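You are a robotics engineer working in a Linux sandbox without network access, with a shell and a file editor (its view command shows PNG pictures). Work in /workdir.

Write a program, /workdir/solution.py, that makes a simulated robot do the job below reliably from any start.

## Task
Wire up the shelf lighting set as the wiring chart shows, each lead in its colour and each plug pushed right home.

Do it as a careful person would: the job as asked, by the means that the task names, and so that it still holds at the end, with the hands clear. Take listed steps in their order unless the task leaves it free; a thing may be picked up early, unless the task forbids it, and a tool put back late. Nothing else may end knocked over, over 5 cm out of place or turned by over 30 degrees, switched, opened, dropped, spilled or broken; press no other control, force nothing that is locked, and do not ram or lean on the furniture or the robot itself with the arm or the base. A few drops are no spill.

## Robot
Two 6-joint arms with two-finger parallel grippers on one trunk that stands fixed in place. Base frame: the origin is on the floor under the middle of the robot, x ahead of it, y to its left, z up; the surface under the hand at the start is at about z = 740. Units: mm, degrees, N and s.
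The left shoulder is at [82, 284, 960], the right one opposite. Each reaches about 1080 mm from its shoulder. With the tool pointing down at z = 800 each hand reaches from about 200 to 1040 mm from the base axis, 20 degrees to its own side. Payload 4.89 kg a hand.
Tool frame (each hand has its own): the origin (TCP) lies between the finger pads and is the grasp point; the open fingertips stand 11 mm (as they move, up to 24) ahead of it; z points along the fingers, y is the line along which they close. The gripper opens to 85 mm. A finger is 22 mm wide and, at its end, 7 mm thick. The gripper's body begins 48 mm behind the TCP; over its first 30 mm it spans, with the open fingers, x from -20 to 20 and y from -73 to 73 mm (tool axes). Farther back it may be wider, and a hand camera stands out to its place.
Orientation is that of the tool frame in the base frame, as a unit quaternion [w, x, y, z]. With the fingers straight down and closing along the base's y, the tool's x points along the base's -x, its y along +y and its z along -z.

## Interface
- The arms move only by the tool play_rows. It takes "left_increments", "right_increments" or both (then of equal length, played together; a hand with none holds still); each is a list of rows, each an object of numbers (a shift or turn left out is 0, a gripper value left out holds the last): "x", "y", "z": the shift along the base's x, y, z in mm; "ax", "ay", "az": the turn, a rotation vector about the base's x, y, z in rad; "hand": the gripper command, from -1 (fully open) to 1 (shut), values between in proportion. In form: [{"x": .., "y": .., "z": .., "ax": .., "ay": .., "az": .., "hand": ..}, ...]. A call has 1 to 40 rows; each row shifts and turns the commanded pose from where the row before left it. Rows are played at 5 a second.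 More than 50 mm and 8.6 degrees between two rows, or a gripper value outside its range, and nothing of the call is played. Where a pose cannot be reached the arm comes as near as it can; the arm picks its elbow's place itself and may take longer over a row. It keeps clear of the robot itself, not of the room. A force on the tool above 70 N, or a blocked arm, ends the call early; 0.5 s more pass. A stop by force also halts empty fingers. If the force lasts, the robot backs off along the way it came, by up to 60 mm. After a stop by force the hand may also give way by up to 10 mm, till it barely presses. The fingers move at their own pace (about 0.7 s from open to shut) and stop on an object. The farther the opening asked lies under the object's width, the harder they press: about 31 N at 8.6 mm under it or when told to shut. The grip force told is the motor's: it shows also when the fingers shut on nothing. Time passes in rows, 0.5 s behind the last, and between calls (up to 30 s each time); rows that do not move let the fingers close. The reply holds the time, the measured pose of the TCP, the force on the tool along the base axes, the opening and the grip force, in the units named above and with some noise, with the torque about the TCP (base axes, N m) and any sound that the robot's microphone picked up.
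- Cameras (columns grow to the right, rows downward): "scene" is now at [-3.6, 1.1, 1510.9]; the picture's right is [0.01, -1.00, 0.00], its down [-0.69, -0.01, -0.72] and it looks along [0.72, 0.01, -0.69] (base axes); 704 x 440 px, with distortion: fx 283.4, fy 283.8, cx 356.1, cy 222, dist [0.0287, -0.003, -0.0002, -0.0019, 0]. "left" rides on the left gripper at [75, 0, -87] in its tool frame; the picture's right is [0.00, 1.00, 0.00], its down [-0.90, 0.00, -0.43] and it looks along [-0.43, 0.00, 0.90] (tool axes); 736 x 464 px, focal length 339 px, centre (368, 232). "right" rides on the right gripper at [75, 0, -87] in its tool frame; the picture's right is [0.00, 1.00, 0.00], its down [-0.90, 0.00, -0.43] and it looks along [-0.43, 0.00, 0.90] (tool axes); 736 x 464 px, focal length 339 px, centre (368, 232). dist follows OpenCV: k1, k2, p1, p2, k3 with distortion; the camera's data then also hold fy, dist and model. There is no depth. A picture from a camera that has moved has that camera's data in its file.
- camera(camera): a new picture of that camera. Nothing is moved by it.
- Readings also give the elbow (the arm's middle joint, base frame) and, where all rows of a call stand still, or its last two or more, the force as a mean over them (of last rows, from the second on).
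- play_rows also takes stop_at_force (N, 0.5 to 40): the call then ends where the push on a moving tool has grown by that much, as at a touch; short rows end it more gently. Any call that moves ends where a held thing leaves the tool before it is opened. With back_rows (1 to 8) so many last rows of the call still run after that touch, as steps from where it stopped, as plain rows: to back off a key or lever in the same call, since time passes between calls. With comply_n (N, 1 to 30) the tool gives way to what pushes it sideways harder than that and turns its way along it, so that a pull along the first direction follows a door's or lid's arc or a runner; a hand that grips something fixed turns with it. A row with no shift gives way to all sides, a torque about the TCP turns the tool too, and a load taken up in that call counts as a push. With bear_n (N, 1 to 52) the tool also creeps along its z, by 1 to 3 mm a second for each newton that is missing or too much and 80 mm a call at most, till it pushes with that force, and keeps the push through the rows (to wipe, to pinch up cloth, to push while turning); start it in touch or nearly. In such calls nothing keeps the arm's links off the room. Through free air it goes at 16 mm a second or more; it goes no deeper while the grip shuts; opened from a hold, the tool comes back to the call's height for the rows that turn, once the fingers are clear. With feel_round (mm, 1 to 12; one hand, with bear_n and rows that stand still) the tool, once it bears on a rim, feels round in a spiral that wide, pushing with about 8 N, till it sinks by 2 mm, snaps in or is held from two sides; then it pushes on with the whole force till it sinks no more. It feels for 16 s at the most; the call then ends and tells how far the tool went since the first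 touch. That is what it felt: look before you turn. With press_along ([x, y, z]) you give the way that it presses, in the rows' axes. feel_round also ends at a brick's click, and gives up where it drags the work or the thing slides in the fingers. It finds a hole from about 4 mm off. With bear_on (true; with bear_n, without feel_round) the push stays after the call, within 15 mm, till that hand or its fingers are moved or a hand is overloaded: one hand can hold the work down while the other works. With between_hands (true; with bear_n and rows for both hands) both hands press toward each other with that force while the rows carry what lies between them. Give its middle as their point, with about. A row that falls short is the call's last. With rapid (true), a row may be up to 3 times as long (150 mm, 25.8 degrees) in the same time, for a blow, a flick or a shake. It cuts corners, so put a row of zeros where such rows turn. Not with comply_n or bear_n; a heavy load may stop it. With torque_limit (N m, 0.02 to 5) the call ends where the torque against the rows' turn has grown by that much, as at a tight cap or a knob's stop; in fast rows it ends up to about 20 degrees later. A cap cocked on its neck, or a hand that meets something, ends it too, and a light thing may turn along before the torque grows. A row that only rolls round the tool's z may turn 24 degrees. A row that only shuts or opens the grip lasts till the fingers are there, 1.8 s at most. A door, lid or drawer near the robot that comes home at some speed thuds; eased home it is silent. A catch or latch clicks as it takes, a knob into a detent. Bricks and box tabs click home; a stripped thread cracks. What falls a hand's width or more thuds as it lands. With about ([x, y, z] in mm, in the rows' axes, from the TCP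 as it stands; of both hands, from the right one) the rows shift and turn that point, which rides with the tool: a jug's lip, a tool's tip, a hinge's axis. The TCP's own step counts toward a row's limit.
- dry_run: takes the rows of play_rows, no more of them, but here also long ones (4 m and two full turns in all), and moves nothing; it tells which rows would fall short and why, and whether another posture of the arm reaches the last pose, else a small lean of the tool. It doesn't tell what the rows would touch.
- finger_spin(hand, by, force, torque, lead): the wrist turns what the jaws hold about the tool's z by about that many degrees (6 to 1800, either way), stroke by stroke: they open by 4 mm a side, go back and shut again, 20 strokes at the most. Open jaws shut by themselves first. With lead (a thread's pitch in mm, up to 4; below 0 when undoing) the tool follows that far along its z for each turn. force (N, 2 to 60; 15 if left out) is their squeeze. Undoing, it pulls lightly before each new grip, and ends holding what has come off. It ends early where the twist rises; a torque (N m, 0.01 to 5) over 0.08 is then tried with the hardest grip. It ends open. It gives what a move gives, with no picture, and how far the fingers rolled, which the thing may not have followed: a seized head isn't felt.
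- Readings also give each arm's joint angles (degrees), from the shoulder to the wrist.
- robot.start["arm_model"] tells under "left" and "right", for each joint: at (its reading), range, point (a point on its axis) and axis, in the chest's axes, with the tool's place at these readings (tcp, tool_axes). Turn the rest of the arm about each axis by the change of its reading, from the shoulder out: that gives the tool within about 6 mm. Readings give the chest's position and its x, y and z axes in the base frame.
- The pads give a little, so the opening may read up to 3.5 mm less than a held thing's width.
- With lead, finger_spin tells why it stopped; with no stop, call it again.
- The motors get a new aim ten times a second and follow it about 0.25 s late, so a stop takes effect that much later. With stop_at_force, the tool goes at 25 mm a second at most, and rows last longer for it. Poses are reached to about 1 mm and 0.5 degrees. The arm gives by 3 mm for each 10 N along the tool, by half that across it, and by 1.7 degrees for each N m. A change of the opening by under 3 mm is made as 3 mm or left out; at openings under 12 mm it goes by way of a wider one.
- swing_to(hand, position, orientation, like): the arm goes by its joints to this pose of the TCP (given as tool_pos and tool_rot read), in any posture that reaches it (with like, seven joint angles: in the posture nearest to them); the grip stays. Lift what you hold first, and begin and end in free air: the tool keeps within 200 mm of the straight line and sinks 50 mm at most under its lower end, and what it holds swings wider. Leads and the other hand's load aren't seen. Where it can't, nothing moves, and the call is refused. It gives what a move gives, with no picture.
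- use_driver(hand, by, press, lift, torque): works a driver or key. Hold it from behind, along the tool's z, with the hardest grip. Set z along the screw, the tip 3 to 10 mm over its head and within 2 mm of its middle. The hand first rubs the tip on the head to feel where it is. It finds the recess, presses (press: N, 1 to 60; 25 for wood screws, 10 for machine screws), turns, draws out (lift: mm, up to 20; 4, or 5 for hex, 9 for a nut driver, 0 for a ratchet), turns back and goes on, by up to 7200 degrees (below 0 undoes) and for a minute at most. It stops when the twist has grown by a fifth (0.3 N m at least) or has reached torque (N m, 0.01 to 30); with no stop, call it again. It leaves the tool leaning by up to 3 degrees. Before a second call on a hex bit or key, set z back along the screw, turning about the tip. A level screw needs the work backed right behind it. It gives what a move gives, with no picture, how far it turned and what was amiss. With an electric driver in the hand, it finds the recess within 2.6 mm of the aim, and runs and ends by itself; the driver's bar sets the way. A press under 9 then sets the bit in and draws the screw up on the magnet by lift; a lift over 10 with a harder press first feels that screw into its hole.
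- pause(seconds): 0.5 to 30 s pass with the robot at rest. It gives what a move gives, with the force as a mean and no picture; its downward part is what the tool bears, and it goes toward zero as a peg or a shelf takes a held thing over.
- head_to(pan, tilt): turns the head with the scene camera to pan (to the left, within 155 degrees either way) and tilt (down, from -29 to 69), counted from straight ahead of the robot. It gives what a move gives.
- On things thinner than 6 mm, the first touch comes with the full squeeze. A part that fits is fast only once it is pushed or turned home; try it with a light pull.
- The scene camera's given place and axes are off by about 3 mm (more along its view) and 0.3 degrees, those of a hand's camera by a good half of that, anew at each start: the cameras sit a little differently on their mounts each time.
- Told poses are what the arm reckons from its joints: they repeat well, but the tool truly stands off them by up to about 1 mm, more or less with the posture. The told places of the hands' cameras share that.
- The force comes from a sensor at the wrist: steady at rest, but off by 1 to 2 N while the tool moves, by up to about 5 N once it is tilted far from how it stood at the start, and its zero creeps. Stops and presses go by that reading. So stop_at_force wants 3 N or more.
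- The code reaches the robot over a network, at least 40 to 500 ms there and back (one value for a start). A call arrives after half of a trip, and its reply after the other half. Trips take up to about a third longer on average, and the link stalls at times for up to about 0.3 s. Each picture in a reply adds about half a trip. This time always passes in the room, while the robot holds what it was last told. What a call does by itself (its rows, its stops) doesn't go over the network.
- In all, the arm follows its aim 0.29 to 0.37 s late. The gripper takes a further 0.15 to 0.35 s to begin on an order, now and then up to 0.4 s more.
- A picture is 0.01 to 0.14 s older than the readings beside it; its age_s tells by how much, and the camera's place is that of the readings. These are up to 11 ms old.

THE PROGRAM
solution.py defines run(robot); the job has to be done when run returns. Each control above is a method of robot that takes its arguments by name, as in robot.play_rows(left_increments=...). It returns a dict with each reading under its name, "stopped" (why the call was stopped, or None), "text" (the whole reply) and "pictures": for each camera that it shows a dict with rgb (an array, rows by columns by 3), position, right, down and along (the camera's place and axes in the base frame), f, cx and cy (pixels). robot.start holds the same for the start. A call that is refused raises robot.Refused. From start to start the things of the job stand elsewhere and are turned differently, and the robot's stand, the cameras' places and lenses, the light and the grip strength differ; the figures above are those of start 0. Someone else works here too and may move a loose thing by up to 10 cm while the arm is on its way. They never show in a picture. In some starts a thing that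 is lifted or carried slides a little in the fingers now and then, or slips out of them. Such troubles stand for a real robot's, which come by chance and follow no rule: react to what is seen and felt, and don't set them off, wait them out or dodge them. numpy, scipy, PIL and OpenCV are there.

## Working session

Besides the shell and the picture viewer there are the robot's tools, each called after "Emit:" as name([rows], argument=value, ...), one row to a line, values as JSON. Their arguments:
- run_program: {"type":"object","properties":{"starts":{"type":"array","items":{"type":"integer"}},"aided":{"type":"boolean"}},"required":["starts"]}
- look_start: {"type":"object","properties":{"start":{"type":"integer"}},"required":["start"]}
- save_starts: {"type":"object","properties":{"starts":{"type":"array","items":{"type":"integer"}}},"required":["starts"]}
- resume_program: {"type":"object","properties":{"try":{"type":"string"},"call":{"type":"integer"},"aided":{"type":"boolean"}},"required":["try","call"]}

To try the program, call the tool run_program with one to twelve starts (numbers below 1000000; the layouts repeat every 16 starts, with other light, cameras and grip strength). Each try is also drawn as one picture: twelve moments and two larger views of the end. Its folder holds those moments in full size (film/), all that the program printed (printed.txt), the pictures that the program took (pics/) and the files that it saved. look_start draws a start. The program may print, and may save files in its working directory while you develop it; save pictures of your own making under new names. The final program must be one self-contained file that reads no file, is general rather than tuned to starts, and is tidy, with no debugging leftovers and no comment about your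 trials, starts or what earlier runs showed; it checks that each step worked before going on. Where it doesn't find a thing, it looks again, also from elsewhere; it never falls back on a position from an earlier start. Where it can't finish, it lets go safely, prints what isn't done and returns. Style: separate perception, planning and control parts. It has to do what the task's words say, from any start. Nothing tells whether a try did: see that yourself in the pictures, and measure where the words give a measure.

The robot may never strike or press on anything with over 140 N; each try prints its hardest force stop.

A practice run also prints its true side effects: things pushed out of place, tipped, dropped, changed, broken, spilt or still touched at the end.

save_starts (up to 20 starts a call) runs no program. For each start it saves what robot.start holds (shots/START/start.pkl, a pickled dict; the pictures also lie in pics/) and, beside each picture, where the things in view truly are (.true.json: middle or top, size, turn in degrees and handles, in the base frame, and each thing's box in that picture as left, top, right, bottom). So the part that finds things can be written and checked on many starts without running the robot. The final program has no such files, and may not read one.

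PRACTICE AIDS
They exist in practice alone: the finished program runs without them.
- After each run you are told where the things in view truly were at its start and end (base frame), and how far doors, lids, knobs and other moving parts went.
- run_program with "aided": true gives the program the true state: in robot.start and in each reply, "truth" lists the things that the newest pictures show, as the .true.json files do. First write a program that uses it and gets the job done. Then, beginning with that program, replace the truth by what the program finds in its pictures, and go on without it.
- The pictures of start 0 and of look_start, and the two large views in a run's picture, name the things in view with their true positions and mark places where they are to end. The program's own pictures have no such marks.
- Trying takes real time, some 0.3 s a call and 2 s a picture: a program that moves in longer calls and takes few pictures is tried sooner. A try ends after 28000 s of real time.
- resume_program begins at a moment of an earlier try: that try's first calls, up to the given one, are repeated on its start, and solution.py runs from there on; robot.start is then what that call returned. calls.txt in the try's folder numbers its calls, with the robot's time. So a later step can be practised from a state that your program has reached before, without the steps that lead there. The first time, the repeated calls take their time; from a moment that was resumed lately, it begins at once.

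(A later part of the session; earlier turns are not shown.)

```bash
cd /workdir/dev; cat src/40_planning.py src/70_job.py
```

```text
# ======================================================================================
# Planning: which sockets belong together, where to look from and how to grip
# ======================================================================================

def name_sockets(row):
    """Names the row's sockets as the chart does, and tells whether they make up the whole set."""
    def sockets(colour, on_controller):
        return [s for s in row.sockets if s.colour == colour and s.on_controller == on_controller]

    letters = read_letters([light.glyph for light in sockets("white", False)]) or []
    groups = [(sockets("white", False), [f"LIGHT {letter}" for letter in letters]),
              (sockets("white", True), [f"channel {k + 1}" for k in range(len(LETTERS))])]
    for colour, (inner, outer) in COLOURED_WIRING.items():
        groups += [(sockets(colour, True), [inner]), (sockets(colour, False), [outer])]
    for group, names in groups:
        for socket, name in zip(group, names):
            socket.name = name
    return all(names and len(group) == len(names) for group, names in groups)


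def wiring(row, chart):
    """The pairs of sockets to be joined, each with the controller's first."""
    named = {socket.name: socket for socket in row.sockets}
    names = [(f"channel {k + 1}", f"LIGHT {letter}") for k, letter in enumerate(chart)] + list(COLOURED_WIRING.values())
    return [(named[inner], named[outer]) for inner, outer in names]


def side_of(hand):
    return 1 if hand == "left" else -1


def other_hand(hand):
    return HANDS[hand == "left"]


def hands_for(point):
    """Both hands, the nearer first."""
    return HANDS if point[1] > 0 else HANDS[::-1]


def parking(hand):
    return Pose(np.array([540.0, 580.0 * side_of(hand), BENCH_Z + 280]), 0.0, 0.0)


def socket_search_poses(shift):
    """Pairs of poses from which the hands' cameras look ahead along the bench, stretch by stretch."""
    return [{hand: Pose(np.array([840.0, first - 160 * k, BENCH_Z + 144]) + shift, 0, 45)
             for hand, first in zip(HANDS, (600, -40))} for k in range(4)]


def chart_poses(row):
    """Poses from which a hand's camera may see the chart behind the boxes, the likeliest first."""
    offsets = ((-135, -20, 211), (-135, -100, 200), (-165, 60, 230),
               (-135, -220, 211), (-135, 180, 211), (-230, -40, 250))
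    return [Pose.for_camera(row.middle + offset, 0, 56.6) for offset in offsets]


def survey_poses(row, aside):
    """Pairs of poses from which the hands' cameras look down on the whole bench, strip by strip."""
    def pose(hand, strip):
        place = row.middle + [-115, aside + side_of(hand) * (70 + 145 * strip), 0]
        return Pose.for_camera([*place[:2], BENCH_Z + 280], 90 * side_of(hand), -12)

    return [{"left": pose("left", 3 - k), "right": pose("right", k)} for k in range(4)]


def close_up_plan(arms, first_hand, plug, bench):
    """A hand and poses from which its camera sees a plug from both sides and from behind, or None."""
    def first_in_reach(hand, heading, choices):
        for offsets in choices:
            places = plug.centre + np.array(offsets) @ frame(heading).T[:2]
            poses = [Pose.for_camera([*place[:2], bench.z + 190], heading, 0) for place in places]
            if all(min(bench.row.gap(place), bench.row.gap(pose.point)) > -20 and arms[hand].reaches(pose)
                   for place, pose in zip(places, poses)):
                return poses
        return None

    pairs = [[(back, left), (back, right)]
             for back in (-15, -50) for left, right in ((80, -80), (20, -130), (130, -20))]
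    for turn, hand in itertools.product((0, 30, -30, 60, -60, 90, -90), (first_hand, other_hand(first_hand))):
        heading = wrap(plug.heading + turn)
        sides = abs(heading) <= WIDEST_HEADING and first_in_reach(hand, heading, pairs)
        behind = sides and first_in_reach(hand, heading, [[(back, 0)] for back in (-140, -100, -75)])
        if behind:
            return hand, sides + behind
    return None


def finger_thickness(height):
    """How far a finger and its links stand out from its pad's face, at a height over its tip."""
    return np.interp(height, (3, 8, 33, 44, 70), (7.5, 13.5, 17, 33, 45))


def clears_boxes(pose, opening, bench):
    """Whether the fingers, their links and the camera keep off the boxes."""
    corners = [(x * (PAD_HALF_WIDTH if height < 44 else 20), y * (opening / 2 + finger_thickness(height)),
                TIP_SHUT - height)
               for height in (0, 8, 20, 33, 44, 52, 60, 70) for x in (-1, 1) for y in (-1, 1)]
    corners += list(CAMERA_MOUNT + 20 * np.array(list(itertools.product((-1, 1), repeat=3))))
    points = pose.point + np.array(corners) @ pose.axes.T
    return bool(np.all((bench.row.gap(points) > 1.5) | (points[:, 2] > bench.z + BOX_HEIGHT)))


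def clears_seated(pose, opening, seated):
    """Whether the fingers keep off the plugs that are already in."""
    distances, radii = np.array([(-21, 5.5), (-16, 5.5), (-7, 8.5), (0, 8.5), (7, 8.5)]).T
    for plug in seated:
        x, y, z = ((plug.along(distances[:, None]) - pose.point) @ pose.axes).T
        half_span = opening / 2 + finger_thickness(TIP_SHUT - z + radii)
        if np.any((np.abs(x) < PAD_HALF_WIDTH + radii) & (np.abs(y) < half_span + radii)):
            return False
    return True


def in_the_way(pose, opening, points):
    """How many of these points the pads would pinch against the plug, and how much of them the
    fingertips would have to press down."""
    local = (points - pose.point) @ pose.axes
    height, aside = TIP_SHUT - local[:, 2], np.abs(local[:, 1])
    alongside = (np.abs(local[:, 0]) < PAD_HALF_WIDTH) & (aside > BODY_WIDTH / 2)
    pinched = alongside & (aside < opening / 2 + 0.7) & (height > -0.5)
    pressed = alongside & ~pinched & (aside < opening / 2 + finger_thickness(height) + 1)
    return int(pinched.sum()), float(np.clip(height[pressed] + 2.5, 0, 8).sum() / 8)


def tips_pose(place, heading, tilt, lowest):
    """The pose with the fingertips' front corners over a place and their lowest at a height."""
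    sine, cosine = math.sin(math.radians(tilt)), math.cos(math.radians(tilt))
    point = place - (TIP_SHUT * sine + PAD_HALF_WIDTH * cosine) * direction(heading)
    return Pose(np.array([point[0], point[1], lowest + TIP_SHUT * cosine + PAD_HALF_WIDTH * abs(sine)]), heading, tilt)


@dataclass
class Hold:
    """How a plug sits between the pads: its middle in the tool's axes, and by how much the tool
    leans forward when the plug is level."""
    colour: str
    centre: np.ndarray
    tilt: float

    @staticmethod
    def of(plug, pose):
        return Hold(plug.colour, (plug.centre - pose.point) @ pose.axes * [1, 0, 1], pose.tilt - plug.pitch)

    def plug_at(self, pose):
        return Plug(self.colour, pose.point + pose.axes @ self.centre, pose.heading, pose.tilt - self.tilt)

    def pose_for(self, centre, heading):
        return Pose(centre - tool_axes(heading, self.tilt) @ self.centre, heading, self.tilt)

    def at_socket(self, point, row, depth):
        """The pose with the pin's tip so deep in a socket; below 0 it is still outside."""
        return self.pose_for(point + (depth - BODY_LENGTH / 2 - PIN_LENGTH[self.colour]) * row.inward, row.heading)


@dataclass
class Grasp:
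    """back_out is how far the plug must be drawn back from under a cord before it is lifted."""
    hand: str
    pose: Pose
    opening: float
    back_out: float
    cost: float


def plug_grasp(plug, hand, tilt, things, seated, bench, daring):
    """The best grip across a plug's body that takes nothing else along, or None. The more daring,
    the more cord may lie in the fingers' way."""
    local = (things - plug.centre) @ frame(plug.heading)
    over_pin = (local[:, 0] > 4) & (local[:, 0] < BODY_LENGTH / 2 + PIN_LENGTH[plug.colour]) & (np.abs(local[:, 1]) < 5)
    back_out = 30.0 * (np.sum(over_pin & (local[:, 2] > np.where(local[:, 0] > 10, 2, 9))) > 3)
    grasps = []
    for setback, play, deep in itertools.product((5.5, 3.0, 9.0, 13.0), (9.0, 3.5), (True, False)):
        lowest = max(plug.centre[2] - BODY_WIDTH / 2, bench.z) + (2.0 if deep else 4.8)
        pose = tips_pose(plug.along(BODY_LENGTH / 2 - setback), plug.heading, tilt + plug.pitch, lowest)
        opening = plug.width + play
        pinched, pressed = in_the_way(pose, opening, things)
        if (pinched <= 25 * (1 + daring) and pressed <= 110 * (1 + daring) and clears_boxes(pose, opening, bench)
                and clears_seated(pose, opening, seated)):
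            cost = (pinched + pressed * (1 if deep else 0.3) + 0.7 * abs(setback - 5.5) + 2 * (not deep)
                    + 1.5 * (play < 6) + 0.5 * (tilt - 13))
            grasps.append(Grasp(hand, pose, opening, back_out, cost))
    return min(grasps, key=lambda grasp: grasp.cost, default=None)


def servings(arms, plug, socket, bench):
    """Yields each (hand, tilt) with which a plug can be picked up and, given a socket, pushed home."""
    if abs(plug.heading) > WIDEST_HEADING:
        return
    middle = plug.centre if socket is None else (plug.centre + socket.point) / 2
    for tilt, hand in itertools.product((13, 19, 25, 30), hands_for(middle)):
        pose = tips_pose(plug.along(8), plug.heading, tilt, bench.z + 3)
        poses = [pose, pose.shifted(60 * UP)]
        if socket is not None:
            poses.append(Hold.of(plug, pose).at_socket(socket.point, bench.row, PIN_LENGTH[plug.colour] + 6))
        if clears_boxes(pose, BODY_WIDTH + 4, bench) and all(map(arms[hand].reaches, poses)):
            yield hand, tilt


def rake_plan(arms, plug, seated, bench):
    """The hand and the pose whose fingertips touch the top of a plug that lies too near the boxes, or None."""
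    for tilt, hand in itertools.product((-6, -3, 0, 3), hands_for(plug.centre)):
        lean = (BOX_HEIGHT - BODY_WIDTH) * math.tan(math.radians(max(-tilt, 0)))
        room = bench.row.gap(plug.centre) - 1.5 - lean
        pose = tips_pose(plug.centre + min(room, 17) * bench.row.inward, bench.row.heading, tilt, bench.z + BODY_WIDTH)
        if room > (BODY_WIDTH / 2 if tilt < 0 else 0) and clears_seated(pose, 8, seated) and arms[hand].reaches(pose):
            return hand, pose
    return None


def pressing_plan(arms, plug):
    """The hand and the pose to grip a plug that stands in its socket, even if partly out; or None."""
    for tilt, hand in itertools.product((13, 22, 30), hands_for(plug.centre)):
        pose = tips_pose(plug.along(BODY_LENGTH / 2 - 11), plug.heading, tilt, plug.centre[2] - 4)
        if arms[hand].reaches(pose.shifted(15 * direction(plug.heading))):
            return hand, pose
    return None


def crowding(bench_map, others, centres, headings, length=24, width=14):
    """The share of the room round plugs lying so that other things take up."""
    pattern = grid(np.linspace(-length, length, 17), np.linspace(-width, width, 13)).reshape(-1, 2)
    turn = np.radians(np.asarray(headings, float))[..., None]
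    offsets = np.stack([np.cos(turn) * pattern[:, 0] - np.sin(turn) * pattern[:, 1],
                        np.sin(turn) * pattern[:, 0] + np.cos(turn) * pattern[:, 1]], -1)
    return bench_map.at(others, np.asarray(centres)[..., None, :2] + offsets, 1).mean(-1)


def good_place(points, bench):
    """Whether a plug may be left there: clear of the boxes, of what is plugged in and of the edges."""
    return (bench.row.gap(points) > 75) & (bench.margin(points) > 40)


def resting_place(arms, hand, bench_map, task, near):
    """Where a hand may lay a plug down, close to a point, so that it can go to its socket from there."""
    bench = bench_map.bench
    cells = grid(np.arange(-120, 121, 12.0), np.arange(-300, 301, 12.0)).reshape(-1, 2) + near[:2]
    cells = np.c_[cells, np.full(len(cells), bench.z + BODY_WIDTH / 2)]
    cells = cells[good_place(cells, bench)]
    if task.far_end.socket is not None:
        cells = cells[np.linalg.norm(cells - task.far_end.tail, axis=1) < CORD_LENGTH - 110]
    heading = float(np.clip(task.plug.heading, -80, 80))
    costs = (600 * crowding(bench_map, bench_map.others(task.lead), cells, heading, 30, 22)
             + 0.15 * np.linalg.norm(cells - near, axis=1))
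    for cell in cells[np.argsort(costs)[:150]]:
        plug = Plug(task.plug.colour, cell, heading)
        if (all(arms[hand].reaches(tips_pose(cell, heading, tilt, bench.z)) for tilt in (13, 30))
                and any(servings(arms, plug, task.socket, bench))):
            return plug
    return None


def drawings_out(bench_map, task, seated):
    """Places to take a lead's first plug to before it goes in, so that the trailing one comes out from
    under the other leads and won't have to be led back round their cords. Each is given as (cost,
    plug there), the best first; the plug is None for going straight to the socket."""
    bench, trailing = bench_map.bench, task.far_end
    if trailing.socket is not None:
        return [(0.0, None)]
    side = 1 if task.plug.centre[1] > trailing.centre[1] else -1
    start, goal = side * trailing.centre[1], side * task.far_socket.point[1]
    cords = [side * plug.centre[1] for plug in seated if side * plug.centre[1] > start - 20]
    path, others = task.lead.path_from(trailing), bench_map.others(task.lead)
    x = float(np.clip(trailing.centre[0], bench.row.middle[0] - 200, bench.row.middle[0] - 130))
    options = []
    for k, y in enumerate(max(start, side * task.socket.point[1] - CORD_LENGTH + 5) + np.arange(0, 500, 10.0)):
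        pulled = y - start
        along = path[np.abs(path[:, 1] - side * y).argmin(), 0] if pulled > 20 else trailing.centre[0]
        landing = np.array([x + (along - x) * math.exp(-pulled / CORD_LENGTH), side * y, bench.z])
        place = np.array([x, side * (y + CORD_LENGTH + 35), bench.z])
        crowd = crowding(bench_map, others, landing, 90 if pulled else trailing.heading, 22, 11 + pulled / 25)
        led_back = any(y - 35 < cord < goal for cord in cords)
        cost = 900 * crowd + 0.6 * max(55 - bench.row.gap(landing), 0) + 120 * led_back
        cost += 20 + 0.08 * pulled + 40 * any(y - 35 < cord for cord in cords) if pulled else 100 * (crowd > 0.035)
        if not k or bench.margin(place) > 0:
            options.append((float(cost), Plug(task.plug.colour, place, 90.0 * side) if k else None))
    return sorted(options, key=lambda option: option[0])


@dataclass
class Pick:
    """A grasp; whether its hand reaches the socket too, and where it first draws the lead out to."""
    grasp: Grasp
    direct: bool
    via: Plug = None


def pick_plan(arms, bench_map, task, plug, things, seated, daring):
    """The best way to pick up a task's plug, now that it has been seen from close by; or None."""
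    bench = bench_map.bench
    direct = list(servings(arms, plug, task.socket, bench))
    drawings = drawings_out(bench_map, task, seated) if direct else [(0.0, None)]
    plans = []
    for hand, tilt in direct or servings(arms, plug, None, bench):
< truncated lines 297-329 >
        length = k * Trace.STEP + BODY_LENGTH / 2 + BOOT_LENGTH
        bend = abs(wrap(heading_of(path[k + 2] - path[k]) - heading_of(path[k] - path[k - 2])))
        beside = crowding(bench_map, others, place, away, 14, 15)
        if (beside > 0.06 * (1 + daring) or mix_ups[k] > 1.5 * (1 + daring) or bend > 25 or bench.margin(place) < 8
                or any(np.linalg.norm(place - other) < 25 for other in shunned)
                or bench_map.at(own, path[k - 2:k + 3]).mean() < 0.4):
            continue
        turns, further = np.moveaxis(grid(np.arange(-90, 91, 15.0), np.arange(0, 161, 20.0)).reshape(-1, 2), -1, 0)
        ways = np.array([direction(away + turn) for turn in turns])
        landings, ends = place + further[:, None] * ways, place + (further + length)[:, None] * ways
        fine = good_place(landings, bench) & (bench.row.gap(ends) > 75) & (bench.margin(ends) > 5)
        if task.far_end.socket is not None:
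            fine &= np.linalg.norm(ends - task.far_end.tail, axis=1) < CORD_LENGTH - k * Trace.STEP - 30
        costs = (500 * beside + 40 * mix_ups[k] + 0.15 * length + 0.1 * further + 0.1 * np.abs(turns)
                 + 300 * crowding(bench_map, others, landings, away + turns)
                 + np.maximum(np.abs(wrap(away + turns + 180)) - 115, 0))
        options += [(costs[j], place, away, turns[j], landings[j], ends[j]) for j in np.flatnonzero(fine)]
    for _, place, away, turn, landing, end in sorted(options, key=lambda option: option[0])[:150]:
        heading = min((wrap(away), wrap(away + 180)), key=abs)
        if not any(servings(arms, Plug(task.plug.colour, landing + 4.5 * UP, wrap(away + turn + 180)), None, bench)):
            continue
        for tilt, hand in itertools.product((0, 10), hands_for(place)):
            pose = tips_pose(place + PAD_HALF_WIDTH * direction(heading), heading, tilt, bench.z + 0.5)
            last = Pose(pose.point + end - place, float(np.clip(heading + turn, -150, 150)), tilt)
            if (clears_boxes(pose, TOW_OPENING, bench) and clears_seated(pose, TOW_OPENING, seated)
                    and arms[hand].reaches(pose) and arms[hand].reaches(last)):
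                return Tow(hand, place, pose, last)
    return None


@dataclass
class Task:
    """A loose plug and its socket, with the lead's other end and that one's socket."""
    lead: Lead
    plug: Plug
    socket: Socket
    far_end: Plug
    far_socket: Socket
    rank: float = 0.0


def open_tasks(bench_map, leads, pairs, seated):
    """What may be done next, ranked: a begun lead is finished first; the rest go from right to left
    along the controller, so that no lead has to be led back round a finished one. While a begun
    lead's other end is in doubt, others of its colour wait, lest they be mixed up."""
    taken, row, tasks = [plug.socket for plug in seated], bench_map.bench.row, []
    in_doubt = {lead.colour for lead in leads if lead.ends[0].socket is not None and not lead.sure}
    for lead in leads:
        ends = lead.both_ends()
        fixed = next((end for end in ends if end.socket is not None), None)
        if fixed is None:
            ends = sorted(ends, key=lambda end: end.centre[1])
            free = [pair for pair in pairs if pair[0].colour == lead.colour and not set(pair) & set(taken)]
            pair = min(free, key=lambda pair: pair[0].point[1])
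            sockets = sorted(pair, key=lambda socket: socket.point[1])
            rank = pair[0].point[1] - row.middle[1] + 100 * (lead.colour != "white") + 1500 * (lead.colour in in_doubt)
        else:
            pair = next(pair for pair in pairs if fixed.socket in pair)
            sockets = [fixed.socket if end is fixed else pair[pair[0] is fixed.socket] for end in ends]
            rank = -800.0
        others = bench_map.others(lead)
        for own, far in ((0, 1), (1, 0)):
            plug = ends[own]
            if plug.socket is None:
                cost = (40 * sockets[own].on_controller + 0.1 * row.gap(plug.centre) + 3 * min(plug.doubt, 20)
                        + 250 * crowding(bench_map, others, plug.centre, plug.heading, 20, 11)
                        + 4 * max(12 - lead.sureness, 0))
                tasks.append(Task(lead, plug, sockets[own], ends[far], sockets[far], rank + float(cost)))
    return tasks


# ======================================================================================
# The job
# ======================================================================================

class Job:
    """Finds the set, then surveys the bench and takes the most promising step till all is wired."""
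    MOST_STEPS = 80
    MOST_IDLE_SURVEYS = 4
    CREPT_OUT = 3.5

    def __init__(self, robot):
        self.rig = Rig(robot)
        self.bench = self.map = self.skills = self.pairs = None
        self.daring = 0
        self.seated = []
        self.leads = []
        self.tried = []             # (way, place of the plug) of the steps taken
        self.shunned = []           # places where cords were gripped
        self.counts = []            # how many plugs were seated before each step
        self.crept = []             # plugs that were seen to stand off their sockets

    def find_sockets(self):
        rig = self.rig
        for shift in ((0, 0, 0), (0, 60, 0), (-25, -60, 10), (-50, 110, 20), (-50, -110, 20)):
            views = {hand: [] for hand in HANDS}
            for poses in socket_search_poses(shift):
                rig.travel(poses, FULL_OPENING)
                for hand in HANDS:
                    views[hand].append(rig.view(hand))
            for hand in HANDS:
                rig.calibrate(hand, views[hand])
            row = find_row(views["left"] + views["right"], BENCH_Z)
            if row is not None and name_sockets(row):
                return row
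            log("NO ROW", row and [(s.colour, s.on_controller, s.name) for s in row.sockets])
        raise Mishap("the set's sockets weren't all found")

    def find_chart(self, row):
        for pose in chart_poses(row):
            hand = hands_for(pose.point)[0]
            self.rig.reach(hand, pose, FULL_OPENING)
            chart = read_chart(self.rig.view(hand))
            if chart is not None:
                return chart
            log("NO CHART")
        raise Mishap("the wiring chart couldn't be read")

    def survey(self, aside=0.0):
        """Maps the bench, checks what is plugged in and finds the leads that aren't finished."""
        views = []
        for poses in survey_poses(self.bench.row, aside):
            self.rig.travel(poses, FULL_OPENING)
            views += [self.rig.view(hand) for hand in HANDS]
        if self.bench.extent is None:
            self.bench.extent = BenchMap([Look(view, self.bench) for view in views], self.bench).bench_extent()
        self.map = BenchMap([Look(view, self.bench) for view in views], self.bench)
        self.check_seated()
        earlier, self.leads = self.leads, []
        for colour in COLOURS:
            pairs = [pair for pair in self.unfinished() if pair[0].colour == colour]
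            started = [plug for plug in self.seated if any(plug.socket in pair for pair in pairs)]
            if pairs:
                self.leads += find_leads(self.map, colour, len(pairs), started, self.seated, earlier)
        log("survey", [(lead.colour[0], len(lead.ends), round(min(lead.sureness, 99))) for lead in self.leads], bench_map=self.map, leads=self.leads, job=self)

    def check_seated(self):
        """Strikes off the plugs that have come out, and presses in those that are on their way out."""
        standoffs = np.nan_to_num([self.map.standoff(plug) for plug in self.seated])
        usual = np.median(np.r_[standoffs, 1.0, 1.0])
        log("standoffs" if len(self.seated) == 14 else "", standoffs)
        for plug, standoff in zip(list(self.seated), standoffs):
            if self.map.shows_seated(plug) and standoff < usual + self.CREPT_OUT or self.crept.count(plug) >= 3:
                continue
            log("UNSEATED?", plug.socket.name, standoff)
            if self.skills.socket_is_empty(plug.socket):
                print(f"The plug in {plug.socket.name} has come out.")
                self.seated.remove(plug)
            else:
                self.crept.append(plug)
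                self.press_again(plug)

    def press_again(self, plug):
        """Pushes a seated plug right home, and tells whether that went smoothly."""
        plan = pressing_plan(self.rig.arms, plug)
        try:
            if plan is None:
                raise Mishap("it is out of reach")
            self.skills.press_again(*plan)
        except Mishap as mishap:
            print(f"Couldn't press the plug in {plug.socket.name} again: {mishap}.")
            log("MISHAP press", plug.socket.name, mishap)
            return False
        return True

    def unfinished(self):
        taken = {plug.socket for plug in self.seated}
        return [pair for pair in self.pairs if not set(pair) <= taken]

    def plug_in(self, task):
        """Picks a plug up and plugs it in or, where no hand can do both, lays it nearer to its socket."""
        arms, skills, bench = self.rig.arms, self.skills, self.bench
        if np.isinf(task.plug.doubt) or bench.margin(task.plug.centre) < 3:
            return False
        ways = (way for socket in (task.socket, None) for way in servings(arms, task.plug, socket, bench))
        serving = next(ways, None)
        close_up = serving and close_up_plan(arms, serving[0], task.plug, bench)
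        if close_up is None:
            return False
        log("STEP plug", task.plug, task.socket.name)
        plug, things = skills.inspect(*close_up, task.plug)
        pick = pick_plan(arms, self.map, task, plug, things, self.seated, self.daring)
        if pick is None:
            raise Mishap("there is no room for the fingers")
        log("grasp", pick.grasp.hand, "tilt %.0f" % pick.grasp.pose.tilt, pick.grasp, pick.direct, pick.via)
        hand, hold = pick.grasp.hand, skills.pick(plug, pick.grasp)
        near = task.socket.point - 130 * bench.row.inward
        try:
            if pick.via is not None:
                skills.carry_over(hand, hold, pick.via.centre, pick.via.heading)
            if pick.direct:
                skills.plug_in(hand, hold, task.socket)
                self.seated.append(seated_plug(task.socket, bench.row))
                task.lead.note_move(task.plug, self.seated[-1])
        except CordCaught:
            near = plug.centre
            raise
        finally:
            if skills.holds_plug(hand):
                place = resting_place(arms, hand, self.map, task, near) or plug
                log("put down", place)
                task.lead.note_move(task.plug, skills.put_down(hand, hold, place))
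        return True

    def rake(self, task):
        if np.isinf(task.plug.doubt) or self.bench.row.gap(task.plug.centre) > 52:
            return False
        plan = rake_plan(self.rig.arms, task.plug, self.seated, self.bench)
        if plan is not None:
            log("STEP rake", task.plug)
            self.skills.rake(plan[0], task.plug, plan[1])
        return plan is not None

    def tow(self, task):
        plan = tow_plan(self.rig.arms, self.map, task, self.seated, self.shunned[-4:], self.daring)
        if plan is not None:
            log("STEP tow", task.plug)
            self.shunned.append(plan.place)
            self.skills.tow(task.lead.colour, plan)
        return plan is not None

    def take_step(self, idle):
        """Does the most promising thing, preferring what hasn't been tried where a plug now lies, and
        daring more the longer no plug has gone in. Tells whether there was anything to do."""
        self.counts.append(len(self.seated))
        stalled = len(self.counts) - 1 - int(np.argmax(self.counts))
        steps = []
        for task in open_tasks(self.map, self.leads, self.pairs, self.seated):
            tries = [name for name, place in self.tried if np.linalg.norm(place - task.plug.centre) < 5]
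            for way, effort in ((self.plug_in, 0), (self.rake, 10), (self.tow, 160)):
                steps.append((task.rank + effort + 330 * tries.count(way.__name__), way, task, len(tries)))
        for _, way, task, tries in sorted(steps, key=lambda step: step[0]):
            self.daring = min(idle + max(tries // 2, stalled // 3), 3)
            self.skills.dare(self.daring)
            try:
                if not way(task):
                    continue
            except Mishap as mishap:
                print(f"Trying anew with the {task.plug.colour} plug for {task.socket.name}: {mishap}.")
                log("MISHAP", mishap)
            self.tried.append((way.__name__, task.plug.centre))
            return True
        return False

    def wire(self):
        """Takes steps till every plug is in, and tells whether it came to that."""
        idle = 0
        while len(self.tried) < self.MOST_STEPS and idle <= self.MOST_IDLE_SURVEYS:
            self.survey(30.0 * idle * (-1) ** idle)
            if not self.unfinished():
                return True
            idle = 0 if self.take_step(idle) else idle + 1
        return False

    def press_all_home(self):
        """Pushes every plug once more, since a tug on its cord draws a plug out too little to be seen.
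        Where the fingers have met a cord on the way, the other plugs are gone over again."""
        plugs = sorted(self.seated, key=lambda plug: plug.centre[1])
        smooth = [plug for plug in plugs if self.press_again(plug)]
        if len(smooth) < len(plugs):
            for plug in [plug for plug in plugs if plug not in smooth] + smooth:
                self.press_again(plug)

    def work(self):
        while True:
            complete = self.wire()
            self.press_all_home()
            self.survey()
            if not (complete and self.unfinished()):
                return

    def clear_hands(self):
        for hand in HANDS:
            if self.skills is not None and self.skills.holds_plug(hand):
                self.skills.let_go_among_cords(hand, 24.0)
        self.rig.travel({hand: parking(hand) for hand in HANDS})

    def report(self):
        if self.pairs is None:
            print("Not done: nothing is wired.")
            return
        for inner, outer in self.pairs:
            state = "Not done" if (inner, outer) in self.unfinished() else "Done"
            print(f"{state}: {inner.colour} lead from {inner.name} to {outer.name}.")

    def run(self):
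        try:
            row = self.find_sockets()
            self.bench = Bench(BENCH_Z, row)
            self.skills = Skills(self.rig, self.bench)
            self.pairs = wiring(row, self.find_chart(row))
            self.work()
        except Mishap as mishap:
            print(f"Giving up: {mishap}.")
        self.clear_hands()
        self.report()


def run(robot):
    Job(robot).run()
```

```bash
cd /workdir/dev; sed -n 288,335p src/40_planning.py; echo -------; sed -n 290,340p src/30_lead_vision.py; echo ------; cat src/00_head.py
```

```text
def pick_plan(arms, bench_map, task, plug, things, seated, daring):
    """The best way to pick up a task's plug, now that it has been seen from close by; or None."""
    bench = bench_map.bench
    direct = list(servings(arms, plug, task.socket, bench))
    drawings = drawings_out(bench_map, task, seated) if direct else [(0.0, None)]
    plans = []
    for hand, tilt in direct or servings(arms, plug, None, bench):
        grasp = plug_grasp(plug, hand, tilt, things, seated, bench, daring)
        if grasp is not None:
            hold = Hold.of(plug, grasp.pose)
            cost, via = next((cost, via) for cost, via in drawings
                             if via is None or arms[hand].reaches(hold.pose_for(via.centre + 60 * UP, via.heading)))
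            plans.append((grasp.cost + 0.4 * cost, Pick(grasp, bool(direct), via)))
    return min(plans, key=lambda plan: plan[0], default=(0, None))[1]


@dataclass
class Tow:
    """Pulling a plug to a free place by its cord: the cord's point, the grip there and the last pose."""
    hand: str
    place: np.ndarray
    pose: Pose
    last: Pose


TOW_OPENING = 15.0


def tow_plan(arms, bench_map, task, seated, shunned, daring):
    """The best way to pull a plug into the open, gripping the cord away from shunned places; or None.
    The more daring, the more crowded the cord may lie and the more cords like it it may have met."""
    bench, others, own = bench_map.bench, bench_map.others(task.lead), bench_map.cover[task.lead.colour]
    path = task.lead.path_from(task.plug)
    path = np.c_[ndimage.uniform_filter1d(path, 3, axis=0, mode="nearest"), np.full(len(path), bench.z + CORD_RADIUS)]
    found = np.isfinite(task.plug.doubt)
    alike = crowding(bench_map, others * own * (task.lead.colour == "white"), path, 0, 9, 9)
    mix_ups = np.cumsum(alike) if found else np.cumsum(alike[::-1])[::-1]
    options = []
    for k in range(3 if found else 12, len(path) - 14):
        place, away = path[k], heading_of(path[k + 2] - path[k - 2])
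        length = k * Trace.STEP + BODY_LENGTH / 2 + BOOT_LENGTH
        bend = abs(wrap(heading_of(path[k + 2] - path[k]) - heading_of(path[k] - path[k - 2])))
        beside = crowding(bench_map, others, place, away, 14, 15)
        if (beside > 0.06 * (1 + daring) or mix_ups[k] > 1.5 * (1 + daring) or bend > 25 or bench.margin(place) < 8
                or any(np.linalg.norm(place - other) < 25 for other in shunned)
                or bench_map.at(own, path[k - 2:k + 3]).mean() < 0.4):
-------
        depth = np.minimum(depth, sample(cord_room(look), uv, 50) * view.depth(points) / view.focal)
        plain = (look.anything > 0.5) & look.on_bench & ~plug_mask(view, plug, 2)
        foreign = foreign | (sample(plain.astype(np.float32), uv) > 0.5)
    core = depth > np.clip(ndimage.maximum_filter(depth, 5) - 0.6, 0.9, 1.35)
    return points[foreign & core & (local[..., 2] > 2)]


def plug_pattern(colour):
    """Places round a plug seen from above: on its body, on its boot, on its pin, and off it."""
    def patch(xs, ys):
        return np.array(list(itertools.product(xs, ys)), float)

    tip = BODY_LENGTH / 2 + PIN_LENGTH[colour]
    return (patch(np.linspace(-11.5, 11.5, 7), (-4.8, -2.4, 0, 2.4, 4.8)),
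            np.vstack([patch((-16, -19), (-2, 2)), patch((-22, -25), (0,))]),
            patch(np.linspace(17, tip - 2, 3), (0,)),
            np.vstack([patch((-9, -3, 3, 9), (-11.5, 11.5)), patch((18, 21), (-7.5, -5.5, 5.5, 7.5)),
                       patch((-19, -22, -26), (-7, 7)), patch((tip + 3.5, tip + 7), (-1.5, 1.5))]))


def plugs_in_look(look, colour, bench, ys):
    """Likely loose plugs of one colour between two y values, each with its doubt."""
    xs = np.arange(bench.extent[0] - 30, bench.row.middle[0] + 30)
    ys = np.arange(ys[0] - 45, ys[1] + 45)
    places = np.dstack([grid(xs, ys), np.full((len(xs), len(ys)), bench.z + BODY_WIDTH / 2 + 0.5)])
    uv = look.view.project(places)
    own, metal, anything = (sample(layer, uv) for layer in (look.cover[colour], look.cover["white"], look.anything))
    told = sample(look.telling(colour).astype(np.float32), uv)
    if colour == "white":
        own = own * np.clip((sample(look.brightness, uv) - 0.7) / 0.3, 0, 1)
    present = np.maximum(own * (0.35 + 0.65 * told), 0.55 * (anything - own))
    on_cost, pin_cost = -np.log(0.04 + 0.96 * present), -np.log(0.15 + 0.85 * np.maximum(metal, 0.5 * anything))
    off_cost = -np.log(1 - 0.8 * own * told)
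    solid = (cv2.blur(own * told, (9, 9)) > 0.55) & (cv2.blur(np.minimum(anything, 1), (9, 9)) > 0.85)
    solid &= (bench.row.gap(places) > 4) & (bench.margin(places) > -5)
    solid[:40], solid[-30:], solid[:, :45], solid[:, -45:] = False, False, False, False
    cells = np.argwhere(solid[::2, ::2]) * 2.0
    if not len(cells):
        return []
    parts = list(zip(plug_pattern(colour), (on_cost, on_cost, pin_cost, off_cost), (0.5, 0.6, 0.8, 0.5)))

    def doubts(middles, headings):
        turn = np.radians(headings)[..., None]
        total = 0
        for pattern, cost, weight in parts:
            x = middles[..., :1] + np.cos(turn) * pattern[:, 0] - np.sin(turn) * pattern[:, 1]
            y = middles[..., 1:] + np.sin(turn) * pattern[:, 0] + np.cos(turn) * pattern[:, 1]
            total = total + weight * sample(cost.astype(np.float32), np.stack([y, x], -1)).sum(-1)
        return total

    headings = np.arange(0, 360, 10.0)
------
"""Wires up the shelf lighting set as its wiring chart shows.

Parts: geometry, perception (pictures -> sockets, chart, plugs, leads), planning (what to do
next, with which hand and grip), control (guarded motions and skills) and the job itself.
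Lengths are in mm and angles in degrees, in the base frame, unless a name says otherwise.
"""
import itertools
import math
from dataclasses import dataclass, replace

import cv2
import numpy as np
from scipy import ndimage
from scipy.optimize import linear_sum_assignment
from scipy.spatial.transform import Rotation

cv2.setNumThreads(1)

HANDS = ("left", "right")
COLOURS = ("red", "yellow", "blue", "white")
LETTERS = "ABCD"
UP = np.array([0.0, 0.0, 1.0])

# The robot
BENCH_Z = 740.0
CAMERA_MOUNT = np.array([75.0, 0.0, -87.0])
FULL_OPENING = 85.0
PAD_HALF_WIDTH = 11.0
TIP_OPEN = 11.0                 # fingertips ahead of the TCP, jaws wide open
TIP_SHUT = 24.0                 # the same with the jaws nearly shut
WIDEST_HEADING = 160.0

# The lighting set
COLOURED_WIRING = {"red": ("POWER", "DRIVER"), "yellow": ("SENSE", "SENSOR"), "blue": ("DIM", "DIMMER")}
BODY_LENGTH = 27.0
BODY_WIDTH = 13.0
BODY_DIAGONAL = 18.2
BOOT_LENGTH = 10.0
PIN_LENGTH = {"red": 9.0, "yellow": 14.0, "blue": 14.0, "white": 9.0}
PIN_RADIUS = {"red": 2.75, "yellow": 1.75, "blue": 1.75, "white": 2.75}
CORD_LENGTH = 477.0
CORD_RADIUS = 2.0
RING_RADIUS = 7.5
SOCKET_HEIGHT = 23.8
BOX_HEIGHT = 62.0
```

```bash
cd /workdir/dev; cat src/50_rig.py src/60_skills.py
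```

```text
# ======================================================================================
# Control: the arms
# ======================================================================================

class Mishap(Exception):
    """A step that didn't work."""


def grip_command(opening):
    return max(1 - 2 * opening / FULL_OPENING, -1.0)


class Rig:
    """The robot's controls together with its newest readings."""
    ROWS_A_CALL = 40
    TURN_A_ROW = 7.5
    SAFE_Z = BENCH_Z + 100

    def __init__(self, robot):
        self.robot = robot
        self.reading = dict(robot.start)
        self.arms = {hand: Kinematics(robot.start, hand) for hand in HANDS}
        self.mounts, self.mount_axes = {}, {}
        for hand in HANDS:
            camera, rotation = robot.start["pictures"][hand], self.rotation(hand)
            self.mounts[hand] = (np.array(camera["position"]) - self.point(hand)) @ rotation
            self.mount_axes[hand] = rotation.T @ np.array([camera["right"], camera["down"], camera["along"]], float).T

    def call(self, control, **arguments):
        try:
            reply = getattr(self.robot, control)(**arguments)
        except self.robot.Refused as refusal:
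            raise Mishap(f"the robot refused a call ({refusal})") from refusal
        self.reading.update(reply)
        return reply

    def point(self, hand):
        return np.array(self.reading[f"{hand}_tool_pos"], float)

    def rotation(self, hand):
        return Rotation.from_quat(np.roll(self.reading[f"{hand}_tool_rot"], -1)).as_matrix()

    def force(self, hand):
        return np.array(self.reading[f"{hand}_force"], float)

    def opening(self, hand):
        return float(self.reading[f"{hand}_grip_width"])

    def grip_force(self, hand):
        return float(self.reading[f"{hand}_gripper_force"])

    def pose(self, hand):
        rotation = self.rotation(hand)
        heading = wrap(heading_of(rotation[:, 1]) - 90)
        tilt = math.degrees(math.atan2(rotation[:, 2] @ direction(heading), -rotation[2, 2]))
        return Pose(self.point(hand), heading, tilt)

    def view(self, hand):
        picture = self.call("camera", camera=hand)["pictures"][hand]
        return View(picture, self.point(hand), self.rotation(hand), self.opening(hand),
                    self.mounts[hand], self.mount_axes[hand])

    def calibrate(self, hand, views):
        """Takes a camera's true place from pictures that show the open fingers, and corrects these."""
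        self.mounts[hand] = true_mount(views)
        for view in views:
            view.place = view.from_tool(self.mounts[hand])

    def rows(self, hand, poses, stride):
        """Increments that lead from the measured pose straight through these poses."""
        last, point, rotation, rows = self.pose(hand), self.point(hand), self.rotation(hand), []
        for pose in poses:
            turn = math.hypot(pose.heading - last.heading, pose.tilt - last.tilt)
            count = math.ceil(max(1, np.linalg.norm(pose.point - last.point) / stride, turn / self.TURN_A_ROW))
            for share in np.arange(1, count + 1) / count:
                step = last.towards(pose, share)
                spin = Rotation.from_matrix(step.axes @ rotation.T).as_rotvec()
                spin *= min(1.0, math.radians(8.5) / max(np.linalg.norm(spin), 1e-9))
                rows.append(dict(zip(("x", "y", "z", "ax", "ay", "az"), map(float, np.r_[step.point - point, spin]))))
                point, rotation = step.point, Rotation.from_rotvec(spin).as_matrix() @ rotation
            last = pose
        return rows

    def play(self, rows, **options):
        """Plays each hand's rows, together, till a call stops or falls short. Gives the last reply."""
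        count = max(map(len, rows.values()))
        rows = {hand: own + [{}] * (count - len(own)) for hand, own in rows.items()}
        for first in range(0, count, self.ROWS_A_CALL):
            batch = {hand: own[first:first + self.ROWS_A_CALL] for hand, own in rows.items()}
            goals = {hand: self.point(hand) + [sum(row.get(axis, 0) for row in own) for axis in "xyz"]
                     for hand, own in batch.items()}
            reply = self.call("play_rows", **options, **{f"{hand}_increments": own for hand, own in batch.items()})
            if reply["stopped"] or any(np.linalg.norm(self.point(hand) - goal) > 12 for hand, goal in goals.items()):
                break
        return reply

    def move(self, hand, *poses, stride=45.0, opening=None, **options):
        rows = self.rows(hand, poses, stride)
        if opening is not None:
            rows[0]["hand"] = grip_command(opening)
        return self.play({hand: rows}, **options)

    def settle(self, hand, pose, tolerance=0.5):
        """Takes out what a move has left over."""
        for _ in range(3):
            turn = Rotation.from_matrix(pose.axes @ self.rotation(hand).T).magnitude()
            if np.linalg.norm(pose.point - self.point(hand)) < tolerance and math.degrees(turn) < tolerance:
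                return
            self.play({hand: self.rows(hand, [pose], 20.0) + [{}]})

    def grip(self, hand, opening):
        self.play({hand: [{"hand": grip_command(opening)}, {}]})

    def route(self, hand, pose):
        """A way to a pose that clears the boxes and all that lies on the bench."""
        here = self.pose(hand)
        if min(here.point[2], pose.point[2]) >= self.SAFE_Z:
            return [pose]
        return ([here.at_height(self.SAFE_Z)] * int(here.point[2] < self.SAFE_Z)
                + [pose.at_height(self.SAFE_Z)] * int(pose.point[2] < self.SAFE_Z) + [pose])

    def arrived(self, hand, pose):
        here = self.pose(hand)
        return np.linalg.norm(here.point - pose.point) < 8 and abs(wrap(here.heading - pose.heading)) < 5

    def drawn_in(self, hand):
        """The hand's pose moved towards its shoulder: a way round poses that are out of reach."""
        here = self.pose(hand)
        return here.shifted(80 * direction(heading_of(self.arms[hand].points[0] - here.point)))

    def travel(self, poses, opening=None):
        """Brings empty hands to their poses and tells whether they got there."""
        for attempt in range(4):
            if attempt:
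                ways = {hand: self.drawn_in(hand) for hand in poses}
                self.play({hand: self.rows(hand, [way.at_height(max(way.point[2], self.SAFE_Z))], 30.0)
                           for hand, way in ways.items()})
            rows = {hand: self.rows(hand, self.route(hand, pose), 48.0) for hand, pose in poses.items()}
            if opening is not None:
                for hand, own in rows.items():
                    own[min(len(own) - 1, int(self.point(hand)[2] < self.SAFE_Z) * 2)]["hand"] = grip_command(opening)
            self.play(rows)
            poses = {hand: pose for hand, pose in poses.items() if not self.arrived(hand, pose)}
            if not poses:
                return True
            log("SHORT", {hand: (self.point(hand), pose.point) for hand, pose in poses.items()})
        return False

    def reach(self, hand, pose, opening):
        """Brings one empty hand to a pose, the other keeping out of its way; tells whether it got there."""
        other = other_hand(hand)
        if not self.arrived(other, parking(other)):
            self.travel({other: parking(other)})
        return self.travel({hand: pose}, opening)

    def bring(self, hand, pose, opening):
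        if not self.reach(hand, pose, opening):
            raise Mishap("the arm doesn't get there")


# ======================================================================================
# Control: handling plugs and cords
# ======================================================================================

class CordCaught(Mishap):
    """A held plug can't be taken any farther."""


def shift_rows(shift, stride):
    """Rows that shift the commanded pose, whatever the tool meets."""
    count = max(1, math.ceil(np.linalg.norm(shift) / stride))
    return [dict(zip("xyz", map(float, shift / count))) for _ in range(count)]


class Skills:
    """Guarded motions that look at, pick up, carry and push home one plug."""
    CARRY_HEIGHT = 58.0
    CORD_PULL = 6.0
    STIFFNESS = 3.3                 # N for each mm that the commanded pose runs ahead of a blocked plug
    HOME_PUSH = 24.0
    HARDEST_PUSH = 34.0
    SEARCH = ((0, 0), (0, 2.3), (0, -2.3), (2.3, 0), (-2.3, 0), (0, 4.6), (0, -4.6), (2.3, 3), (-2.3, 3))

    def __init__(self, rig, bench):
        self.rig, self.bench, self.row = rig, bench, bench.row
        self.cord_pull = self.CORD_PULL

    def dare(self, daring):
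        """Sets how hard cords may be pulled before they count as caught."""
        self.cord_pull = self.CORD_PULL + 1.5 * daring

    def let_go(self, hand, opening=20.0):
        self.rig.grip(hand, max(opening, self.rig.opening(hand) + 5))
        pose = self.rig.pose(hand)
        back = pose.shifted(-25 * pose.axes[:, 2])
        self.rig.move(hand, back, back.shifted(30 * UP), stride=13)

    def let_go_among_cords(self, hand, opening):
        """Lets go and rises slowly, so that a cord that has looped round a finger slides off."""
        self.let_go(hand, opening)
        pose = self.rig.pose(hand)
        self.rig.move(hand, replace(pose, tilt=0.0).at_height(self.bench.z + 220), stride=10, opening=opening + 10)

    def inspect(self, hand, poses, guess):
        """Looks at a plug from close by. Gives it and the points that other things take up round it."""
        looks = []
        for pose in poses:
            self.rig.bring(hand, pose, FULL_OPENING)
            looks.append(Look(self.rig.view(hand), self.bench))
        plug, quality = locate_plug(looks, guess)
        log("inspect", plug, "quality %.2f" % quality, looks=looks, plug=plug)
        if quality < 0.3:
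            raise Mishap("the plug isn't where it was seen")
        return plug, things_round(looks, plug, self.bench)

    def hover(self, hand, pose, opening):
        """Stops short of a grip and looks between the fingers."""
        above = pose.shifted(-32 * pose.axes[:, 2])
        self.rig.bring(hand, above, opening)
        self.rig.settle(hand, above)
        return Look(self.rig.view(hand), self.bench)

    def pick(self, plug, grasp):
        """Grips a plug where it lies and tells how it is held."""
        rig, hand = self.rig, grasp.hand
        look = self.hover(hand, grasp.pose, grasp.opening)
        seen, quality = fit_plug([look], plug, (1.5, 2, 0.3, 2, 0.5, 1))
        log("pregrasp", (seen.centre - plug.centre) @ frame(plug.heading), "quality %.2f" % quality, looks=[look], plug=seen)
        if quality < 0.25:
            raise Mishap("the plug has been moved")
        shift = (seen.centre - plug.centre) * [1, 1, 0]
        plug, pose = replace(plug, centre=plug.centre + shift), grasp.pose.shifted(shift)
        if rig.move(hand, pose.shifted(-18 * pose.axes[:, 2]), pose, stride=4, stop_at_force=5)["stopped"]:
            log("descent stopped", rig.point(hand) - pose.point)
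            if rig.point(hand)[2] > pose.point[2] + 3.5:
                self.let_go(hand, grasp.opening)
                raise Mishap("the fingers met something beside the plug")
        rig.grip(hand, 0)
        log("gripped", rig.opening(hand), rig.reading[hand + "_gripper_force"], rig.point(hand) - pose.point)
        by_edges = plug.width > 16 and abs(rig.opening(hand) - BODY_DIAGONAL) < 0.9
        if abs(rig.opening(hand) - BODY_WIDTH) > 1.6 and not by_edges:
            self.let_go(hand, grasp.opening)
            raise Mishap("the fingers didn't shut on the plug alone")
        hold = Hold.of(plug, rig.pose(hand))
        if grasp.back_out:
            low = rig.pose(hand).shifted(3 * UP)
            self.carry(hand, low, low.shifted(-grasp.back_out * direction(plug.heading)))
        return hold

    def holds_plug(self, hand):
        return BODY_WIDTH - 2.5 < self.rig.opening(hand) < BODY_DIAGONAL + 1.2 and self.rig.grip_force(hand) > 8

    def move_held(self, hand, poses, stride, force):
        """Moves a held plug till the force stops it, and tells whether it did. A cord that slips off
        the pads stops the move too, which then goes on."""
        for _ in range(3):
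            stopped = self.rig.move(hand, *poses, stride=stride, stop_at_force=force)["stopped"]
            if "left the tool" not in str(stopped) or not self.holds_plug(hand):
                break
        return bool(stopped)

    def carry(self, hand, *poses):
        """Moves a held plug and tells whether it got there; it stops where the cord is caught."""
        rig = self.rig
        for _ in range(3):
            stopped = self.move_held(hand, poses, 20, self.cord_pull)
            log("carried", rig.point(hand), rig.force(hand), rig.opening(hand), rig.grip_force(hand), rig.reading.get("heard"), "STOP" * stopped)
            if not self.holds_plug(hand):
                self.let_go_among_cords(hand, 20.0)
                raise Mishap("the plug slipped out of the fingers")
            if stopped or rig.arrived(hand, poses[-1]):
                return not stopped
            log("SHORT carry")
            poses = (rig.drawn_in(hand), poses[-1])
        return False

    def carry_over(self, hand, hold, centre, heading):
        """Takes a held plug to above a place, turning it where there is room."""
        here = hold.plug_at(self.rig.pose(hand))
        lifted, goal = (np.array([*point[:2], self.bench.z + self.CARRY_HEIGHT]) for point in (here.centre, centre))
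        clear = lifted + min(self.row.gap(lifted) - 85, 0) * self.row.inward
        return self.carry(hand, hold.pose_for(lifted, here.heading), hold.pose_for(clear, here.heading),
                          hold.pose_for(clear + 0.4 * (goal - clear), heading), hold.pose_for(goal, heading))

    def put_down(self, hand, hold, place):
        """Lays a held plug on the bench at a place, or as near as its cord allows, and tells where."""
        self.carry_over(hand, hold, place.centre, place.heading)
        here = hold.plug_at(self.rig.pose(hand))
        laid = Plug(hold.colour, np.r_[here.centre[:2], self.bench.z + BODY_WIDTH / 2], here.heading)
        self.move_held(hand, [hold.pose_for(laid.centre, laid.heading)], 5, 4)
        self.let_go_among_cords(hand, self.rig.opening(hand) + 12)
        return laid

    def check_hold(self, view, hand, hold):
        """The hold as a picture shows it, provided that the plug still sits well in the fingers."""
        pose = self.rig.pose(hand)
        expected = replace(hold.plug_at(pose), roll=45.0 * (view.opening > 16))
        plug, sharpness = held_plug(view, expected)
        log("held", (plug.centre - expected.centre) @ frame(plug.heading), "pitch %.0f sharp %.2f" % (plug.pitch - expected.pitch, sharpness),
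            looks=[Look(view, self.bench)], plug=plug, expected=expected)
        slip = np.linalg.norm(plug.centre - expected.centre)
        if sharpness < 0.45 or slip > 4 or abs(plug.pitch - expected.pitch) > 7:
            raise Mishap("the plug has slid in the fingers")
        return Hold.of(plug, pose) if slip > 1.6 else hold

    def plug_in(self, hand, hold, socket):
        """Takes a held plug to its socket, pushes it home and lets go. After a mishap the hand may
        still hold it."""
        rig, row = self.rig, self.row
        before = hold.at_socket(socket.point, row, -14)
        if not (self.carry_over(hand, hold, socket.point - 85 * row.inward, row.heading)
                and self.carry(hand, before.at_height(rig.point(hand)[2]), before)):
            raise CordCaught("the cord is caught")
        for aside, up in self.SEARCH:
            rig.settle(hand, before)
            view = rig.view(hand)
            true_hold = self.check_hold(view, hand, hold)
            seen = socket_in_view(view, socket.point, row)
            log("socket", None if seen is None else seen - socket.point)
            aside += 0 if seen is None else (seen - socket.point) @ row.leftward
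            rig.settle(hand, true_hold.at_socket(socket.point + aside * row.leftward + up * UP, row, -4))
            if self.push_home(hand, true_hold):
                self.let_go(hand)
                return
            if not self.holds_plug(hand):
                break
        self.carry(hand, rig.pose(hand).shifted(-15 * row.inward))
        raise Mishap("the plug doesn't go into its socket")

    def push(self, hand, force):
        """Runs the commanded pose ahead by as much as adds this force to the push on a blocked plug.
        Gives that step and whether a snap was heard."""
        step = max(force / self.STIFFNESS, 0.8)
        reply = self.rig.play({hand: shift_rows(step * self.row.inward, 2.5) + [{}, {}]})
        return step, "snap" in str(reply.get("heard"))

    def push_home(self, hand, hold):
        """Pushes a plug straight ahead, each step only as far as the force allows. If it snaps home the
        hand eases off, and if not it comes back."""
        rig, inward = self.rig, self.row.inward
        rest, length = rig.force(hand), PIN_LENGTH[hold.colour]
        travel, depth, push, snapped = 0.0, 0.0, 0.0, False
        for _ in range(12):
            wanted = self.HARDEST_PUSH if depth > 1.3 and not snapped else self.HOME_PUSH
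            if push > wanted - 2.5 or depth > length + (2 if snapped else 5):
                break
            step, snap = self.push(hand, wanted - push)
            travel, snapped = travel + step, snapped or snap
            depth, push = -self.row.gap(hold.plug_at(rig.pose(hand)).tip), (rest - rig.force(hand)) @ inward
            log(" push", "%.1f: depth %.1f force %.1f" % (travel, depth, push), rig.force(hand) - rest, rig.reading.get("heard") if snapped else None)
        self.ease_off(hand, max(push - 4, 0.1) / self.STIFFNESS if snapped else travel)
        return snapped

    def ease_off(self, hand, distance):
        self.rig.play({hand: shift_rows(-distance * self.row.inward, 2.5) + [{}]})

    def socket_is_empty(self, socket):
        hand = hands_for(socket.point)[0]
        pose = Pose(socket.point - 55 * self.row.inward + 120 * UP, self.row.heading, 45)
        return (self.rig.reach(hand, pose, FULL_OPENING)
                and socket_in_view(self.rig.view(hand), socket.point, self.row) is not None)

    def press_again(self, hand, pose):
        """Grips a plug that stands in its socket and pushes it right home."""
        rig = self.rig
        above = pose.shifted(-32 * pose.axes[:, 2])
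        rig.bring(hand, above, 20.0)
        rig.settle(hand, above)
        rest, push = rig.force(hand), 0.0
        if not rig.move(hand, pose, stride=4, stop_at_force=4)["stopped"]:
            rig.grip(hand, 0)
        log("press grip", rig.opening(hand), rig.force(hand) - rest)
        start = rig.point(hand)
        for _ in range(8):
            if not self.holds_plug(hand) or push > self.HOME_PUSH or (rig.point(hand) - start) @ self.row.inward > 10:
                break
            self.push(hand, self.HOME_PUSH + 2.5 - push)
            push = (rest - rig.force(hand)) @ self.row.inward
            log(" press", "moved %.1f force %.1f" % ((rig.point(hand) - start) @ self.row.inward, push), rig.force(hand) - rest, rig.reading.get("heard"))
        self.ease_off(hand, max(push - 4, 0.1) / self.STIFFNESS)
        self.let_go(hand)
        if push < self.HOME_PUSH - 5:
            raise Mishap("the fingers got no hold of it")

    def rake(self, hand, plug, pose):
        """Draws a plug away from the boxes under the fingertips."""
        rig = self.rig
        rig.bring(hand, pose.shifted(60 * UP), 8.0)
        if not rig.move(hand, pose.shifted(10 * UP), stride=10, stop_at_force=6)["stopped"]:
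            rig.settle(hand, pose.shifted(10 * UP))
            rig.move(hand, pose.shifted(-7 * UP), stride=1.5, stop_at_force=4)
        log("rake", pose.tilt, rig.point(hand) - pose.point)
        on_top = rig.point(hand)[2] < pose.point[2] + 6
        stroke = 14.0 if pose.tilt >= 0 else 60 - self.row.gap(plug.centre)
        rows = [{"z": -2.6}, {}] + shift_rows(-stroke * self.row.inward, 2.0) if on_top else []
        rig.play({hand: rows + shift_rows(32 * UP, 8.0)})
        if not on_top:
            raise Mishap("the fingers met something over the plug")

    def tow(self, colour, tow):
        """Pulls a plug into the open by its cord."""
        rig, hand = self.rig, tow.hand
        look = self.hover(hand, tow.pose, TOW_OPENING)
        offset = cord_offset(look, colour, tow.place, tow.pose.heading)
        log("cord", tow.place, tow.pose.heading, tow.pose.tilt, tow.last.point, "offset", offset, looks=[look], plug=Plug(colour, tow.place, tow.pose.heading))
        if offset is None:
            raise Mishap("the cord doesn't lie free where it was seen")
        pose = tow.pose.shifted(offset * direction(tow.pose.heading + 90))
        rig.move(hand, pose.shifted(-28 * pose.axes[:, 2]), pose.shifted(4 * UP), stride=5, stop_at_force=5)
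        rig.move(hand, pose.shifted(-3 * UP), stride=1.5, stop_at_force=3)
        rig.play({hand: [{"z": 0.8}, {"hand": 1.0}, {}]})
        log("cord grip", rig.opening(hand), rig.force(hand))
        if not 1.0 < rig.opening(hand) < 5.5:
            self.let_go(hand, TOW_OPENING)
            raise Mishap("the fingers didn't shut on the cord alone")
        way = (rig.pose(hand).shifted(12 * UP), pose.towards(tow.last, 0.25).shifted(30 * UP),
               pose.towards(tow.last, 0.8).shifted(30 * UP), tow.last.shifted(9 * UP))
        reply = rig.move(hand, *way, stride=3.5, stop_at_force=self.cord_pull - 1.5)
        log("towed", rig.point(hand), rig.opening(hand), reply.get("heard"), reply["stopped"])
        self.let_go_among_cords(hand, TOW_OPENING)
        if reply["stopped"]:
            raise Mishap("the cord was caught or slipped")
```

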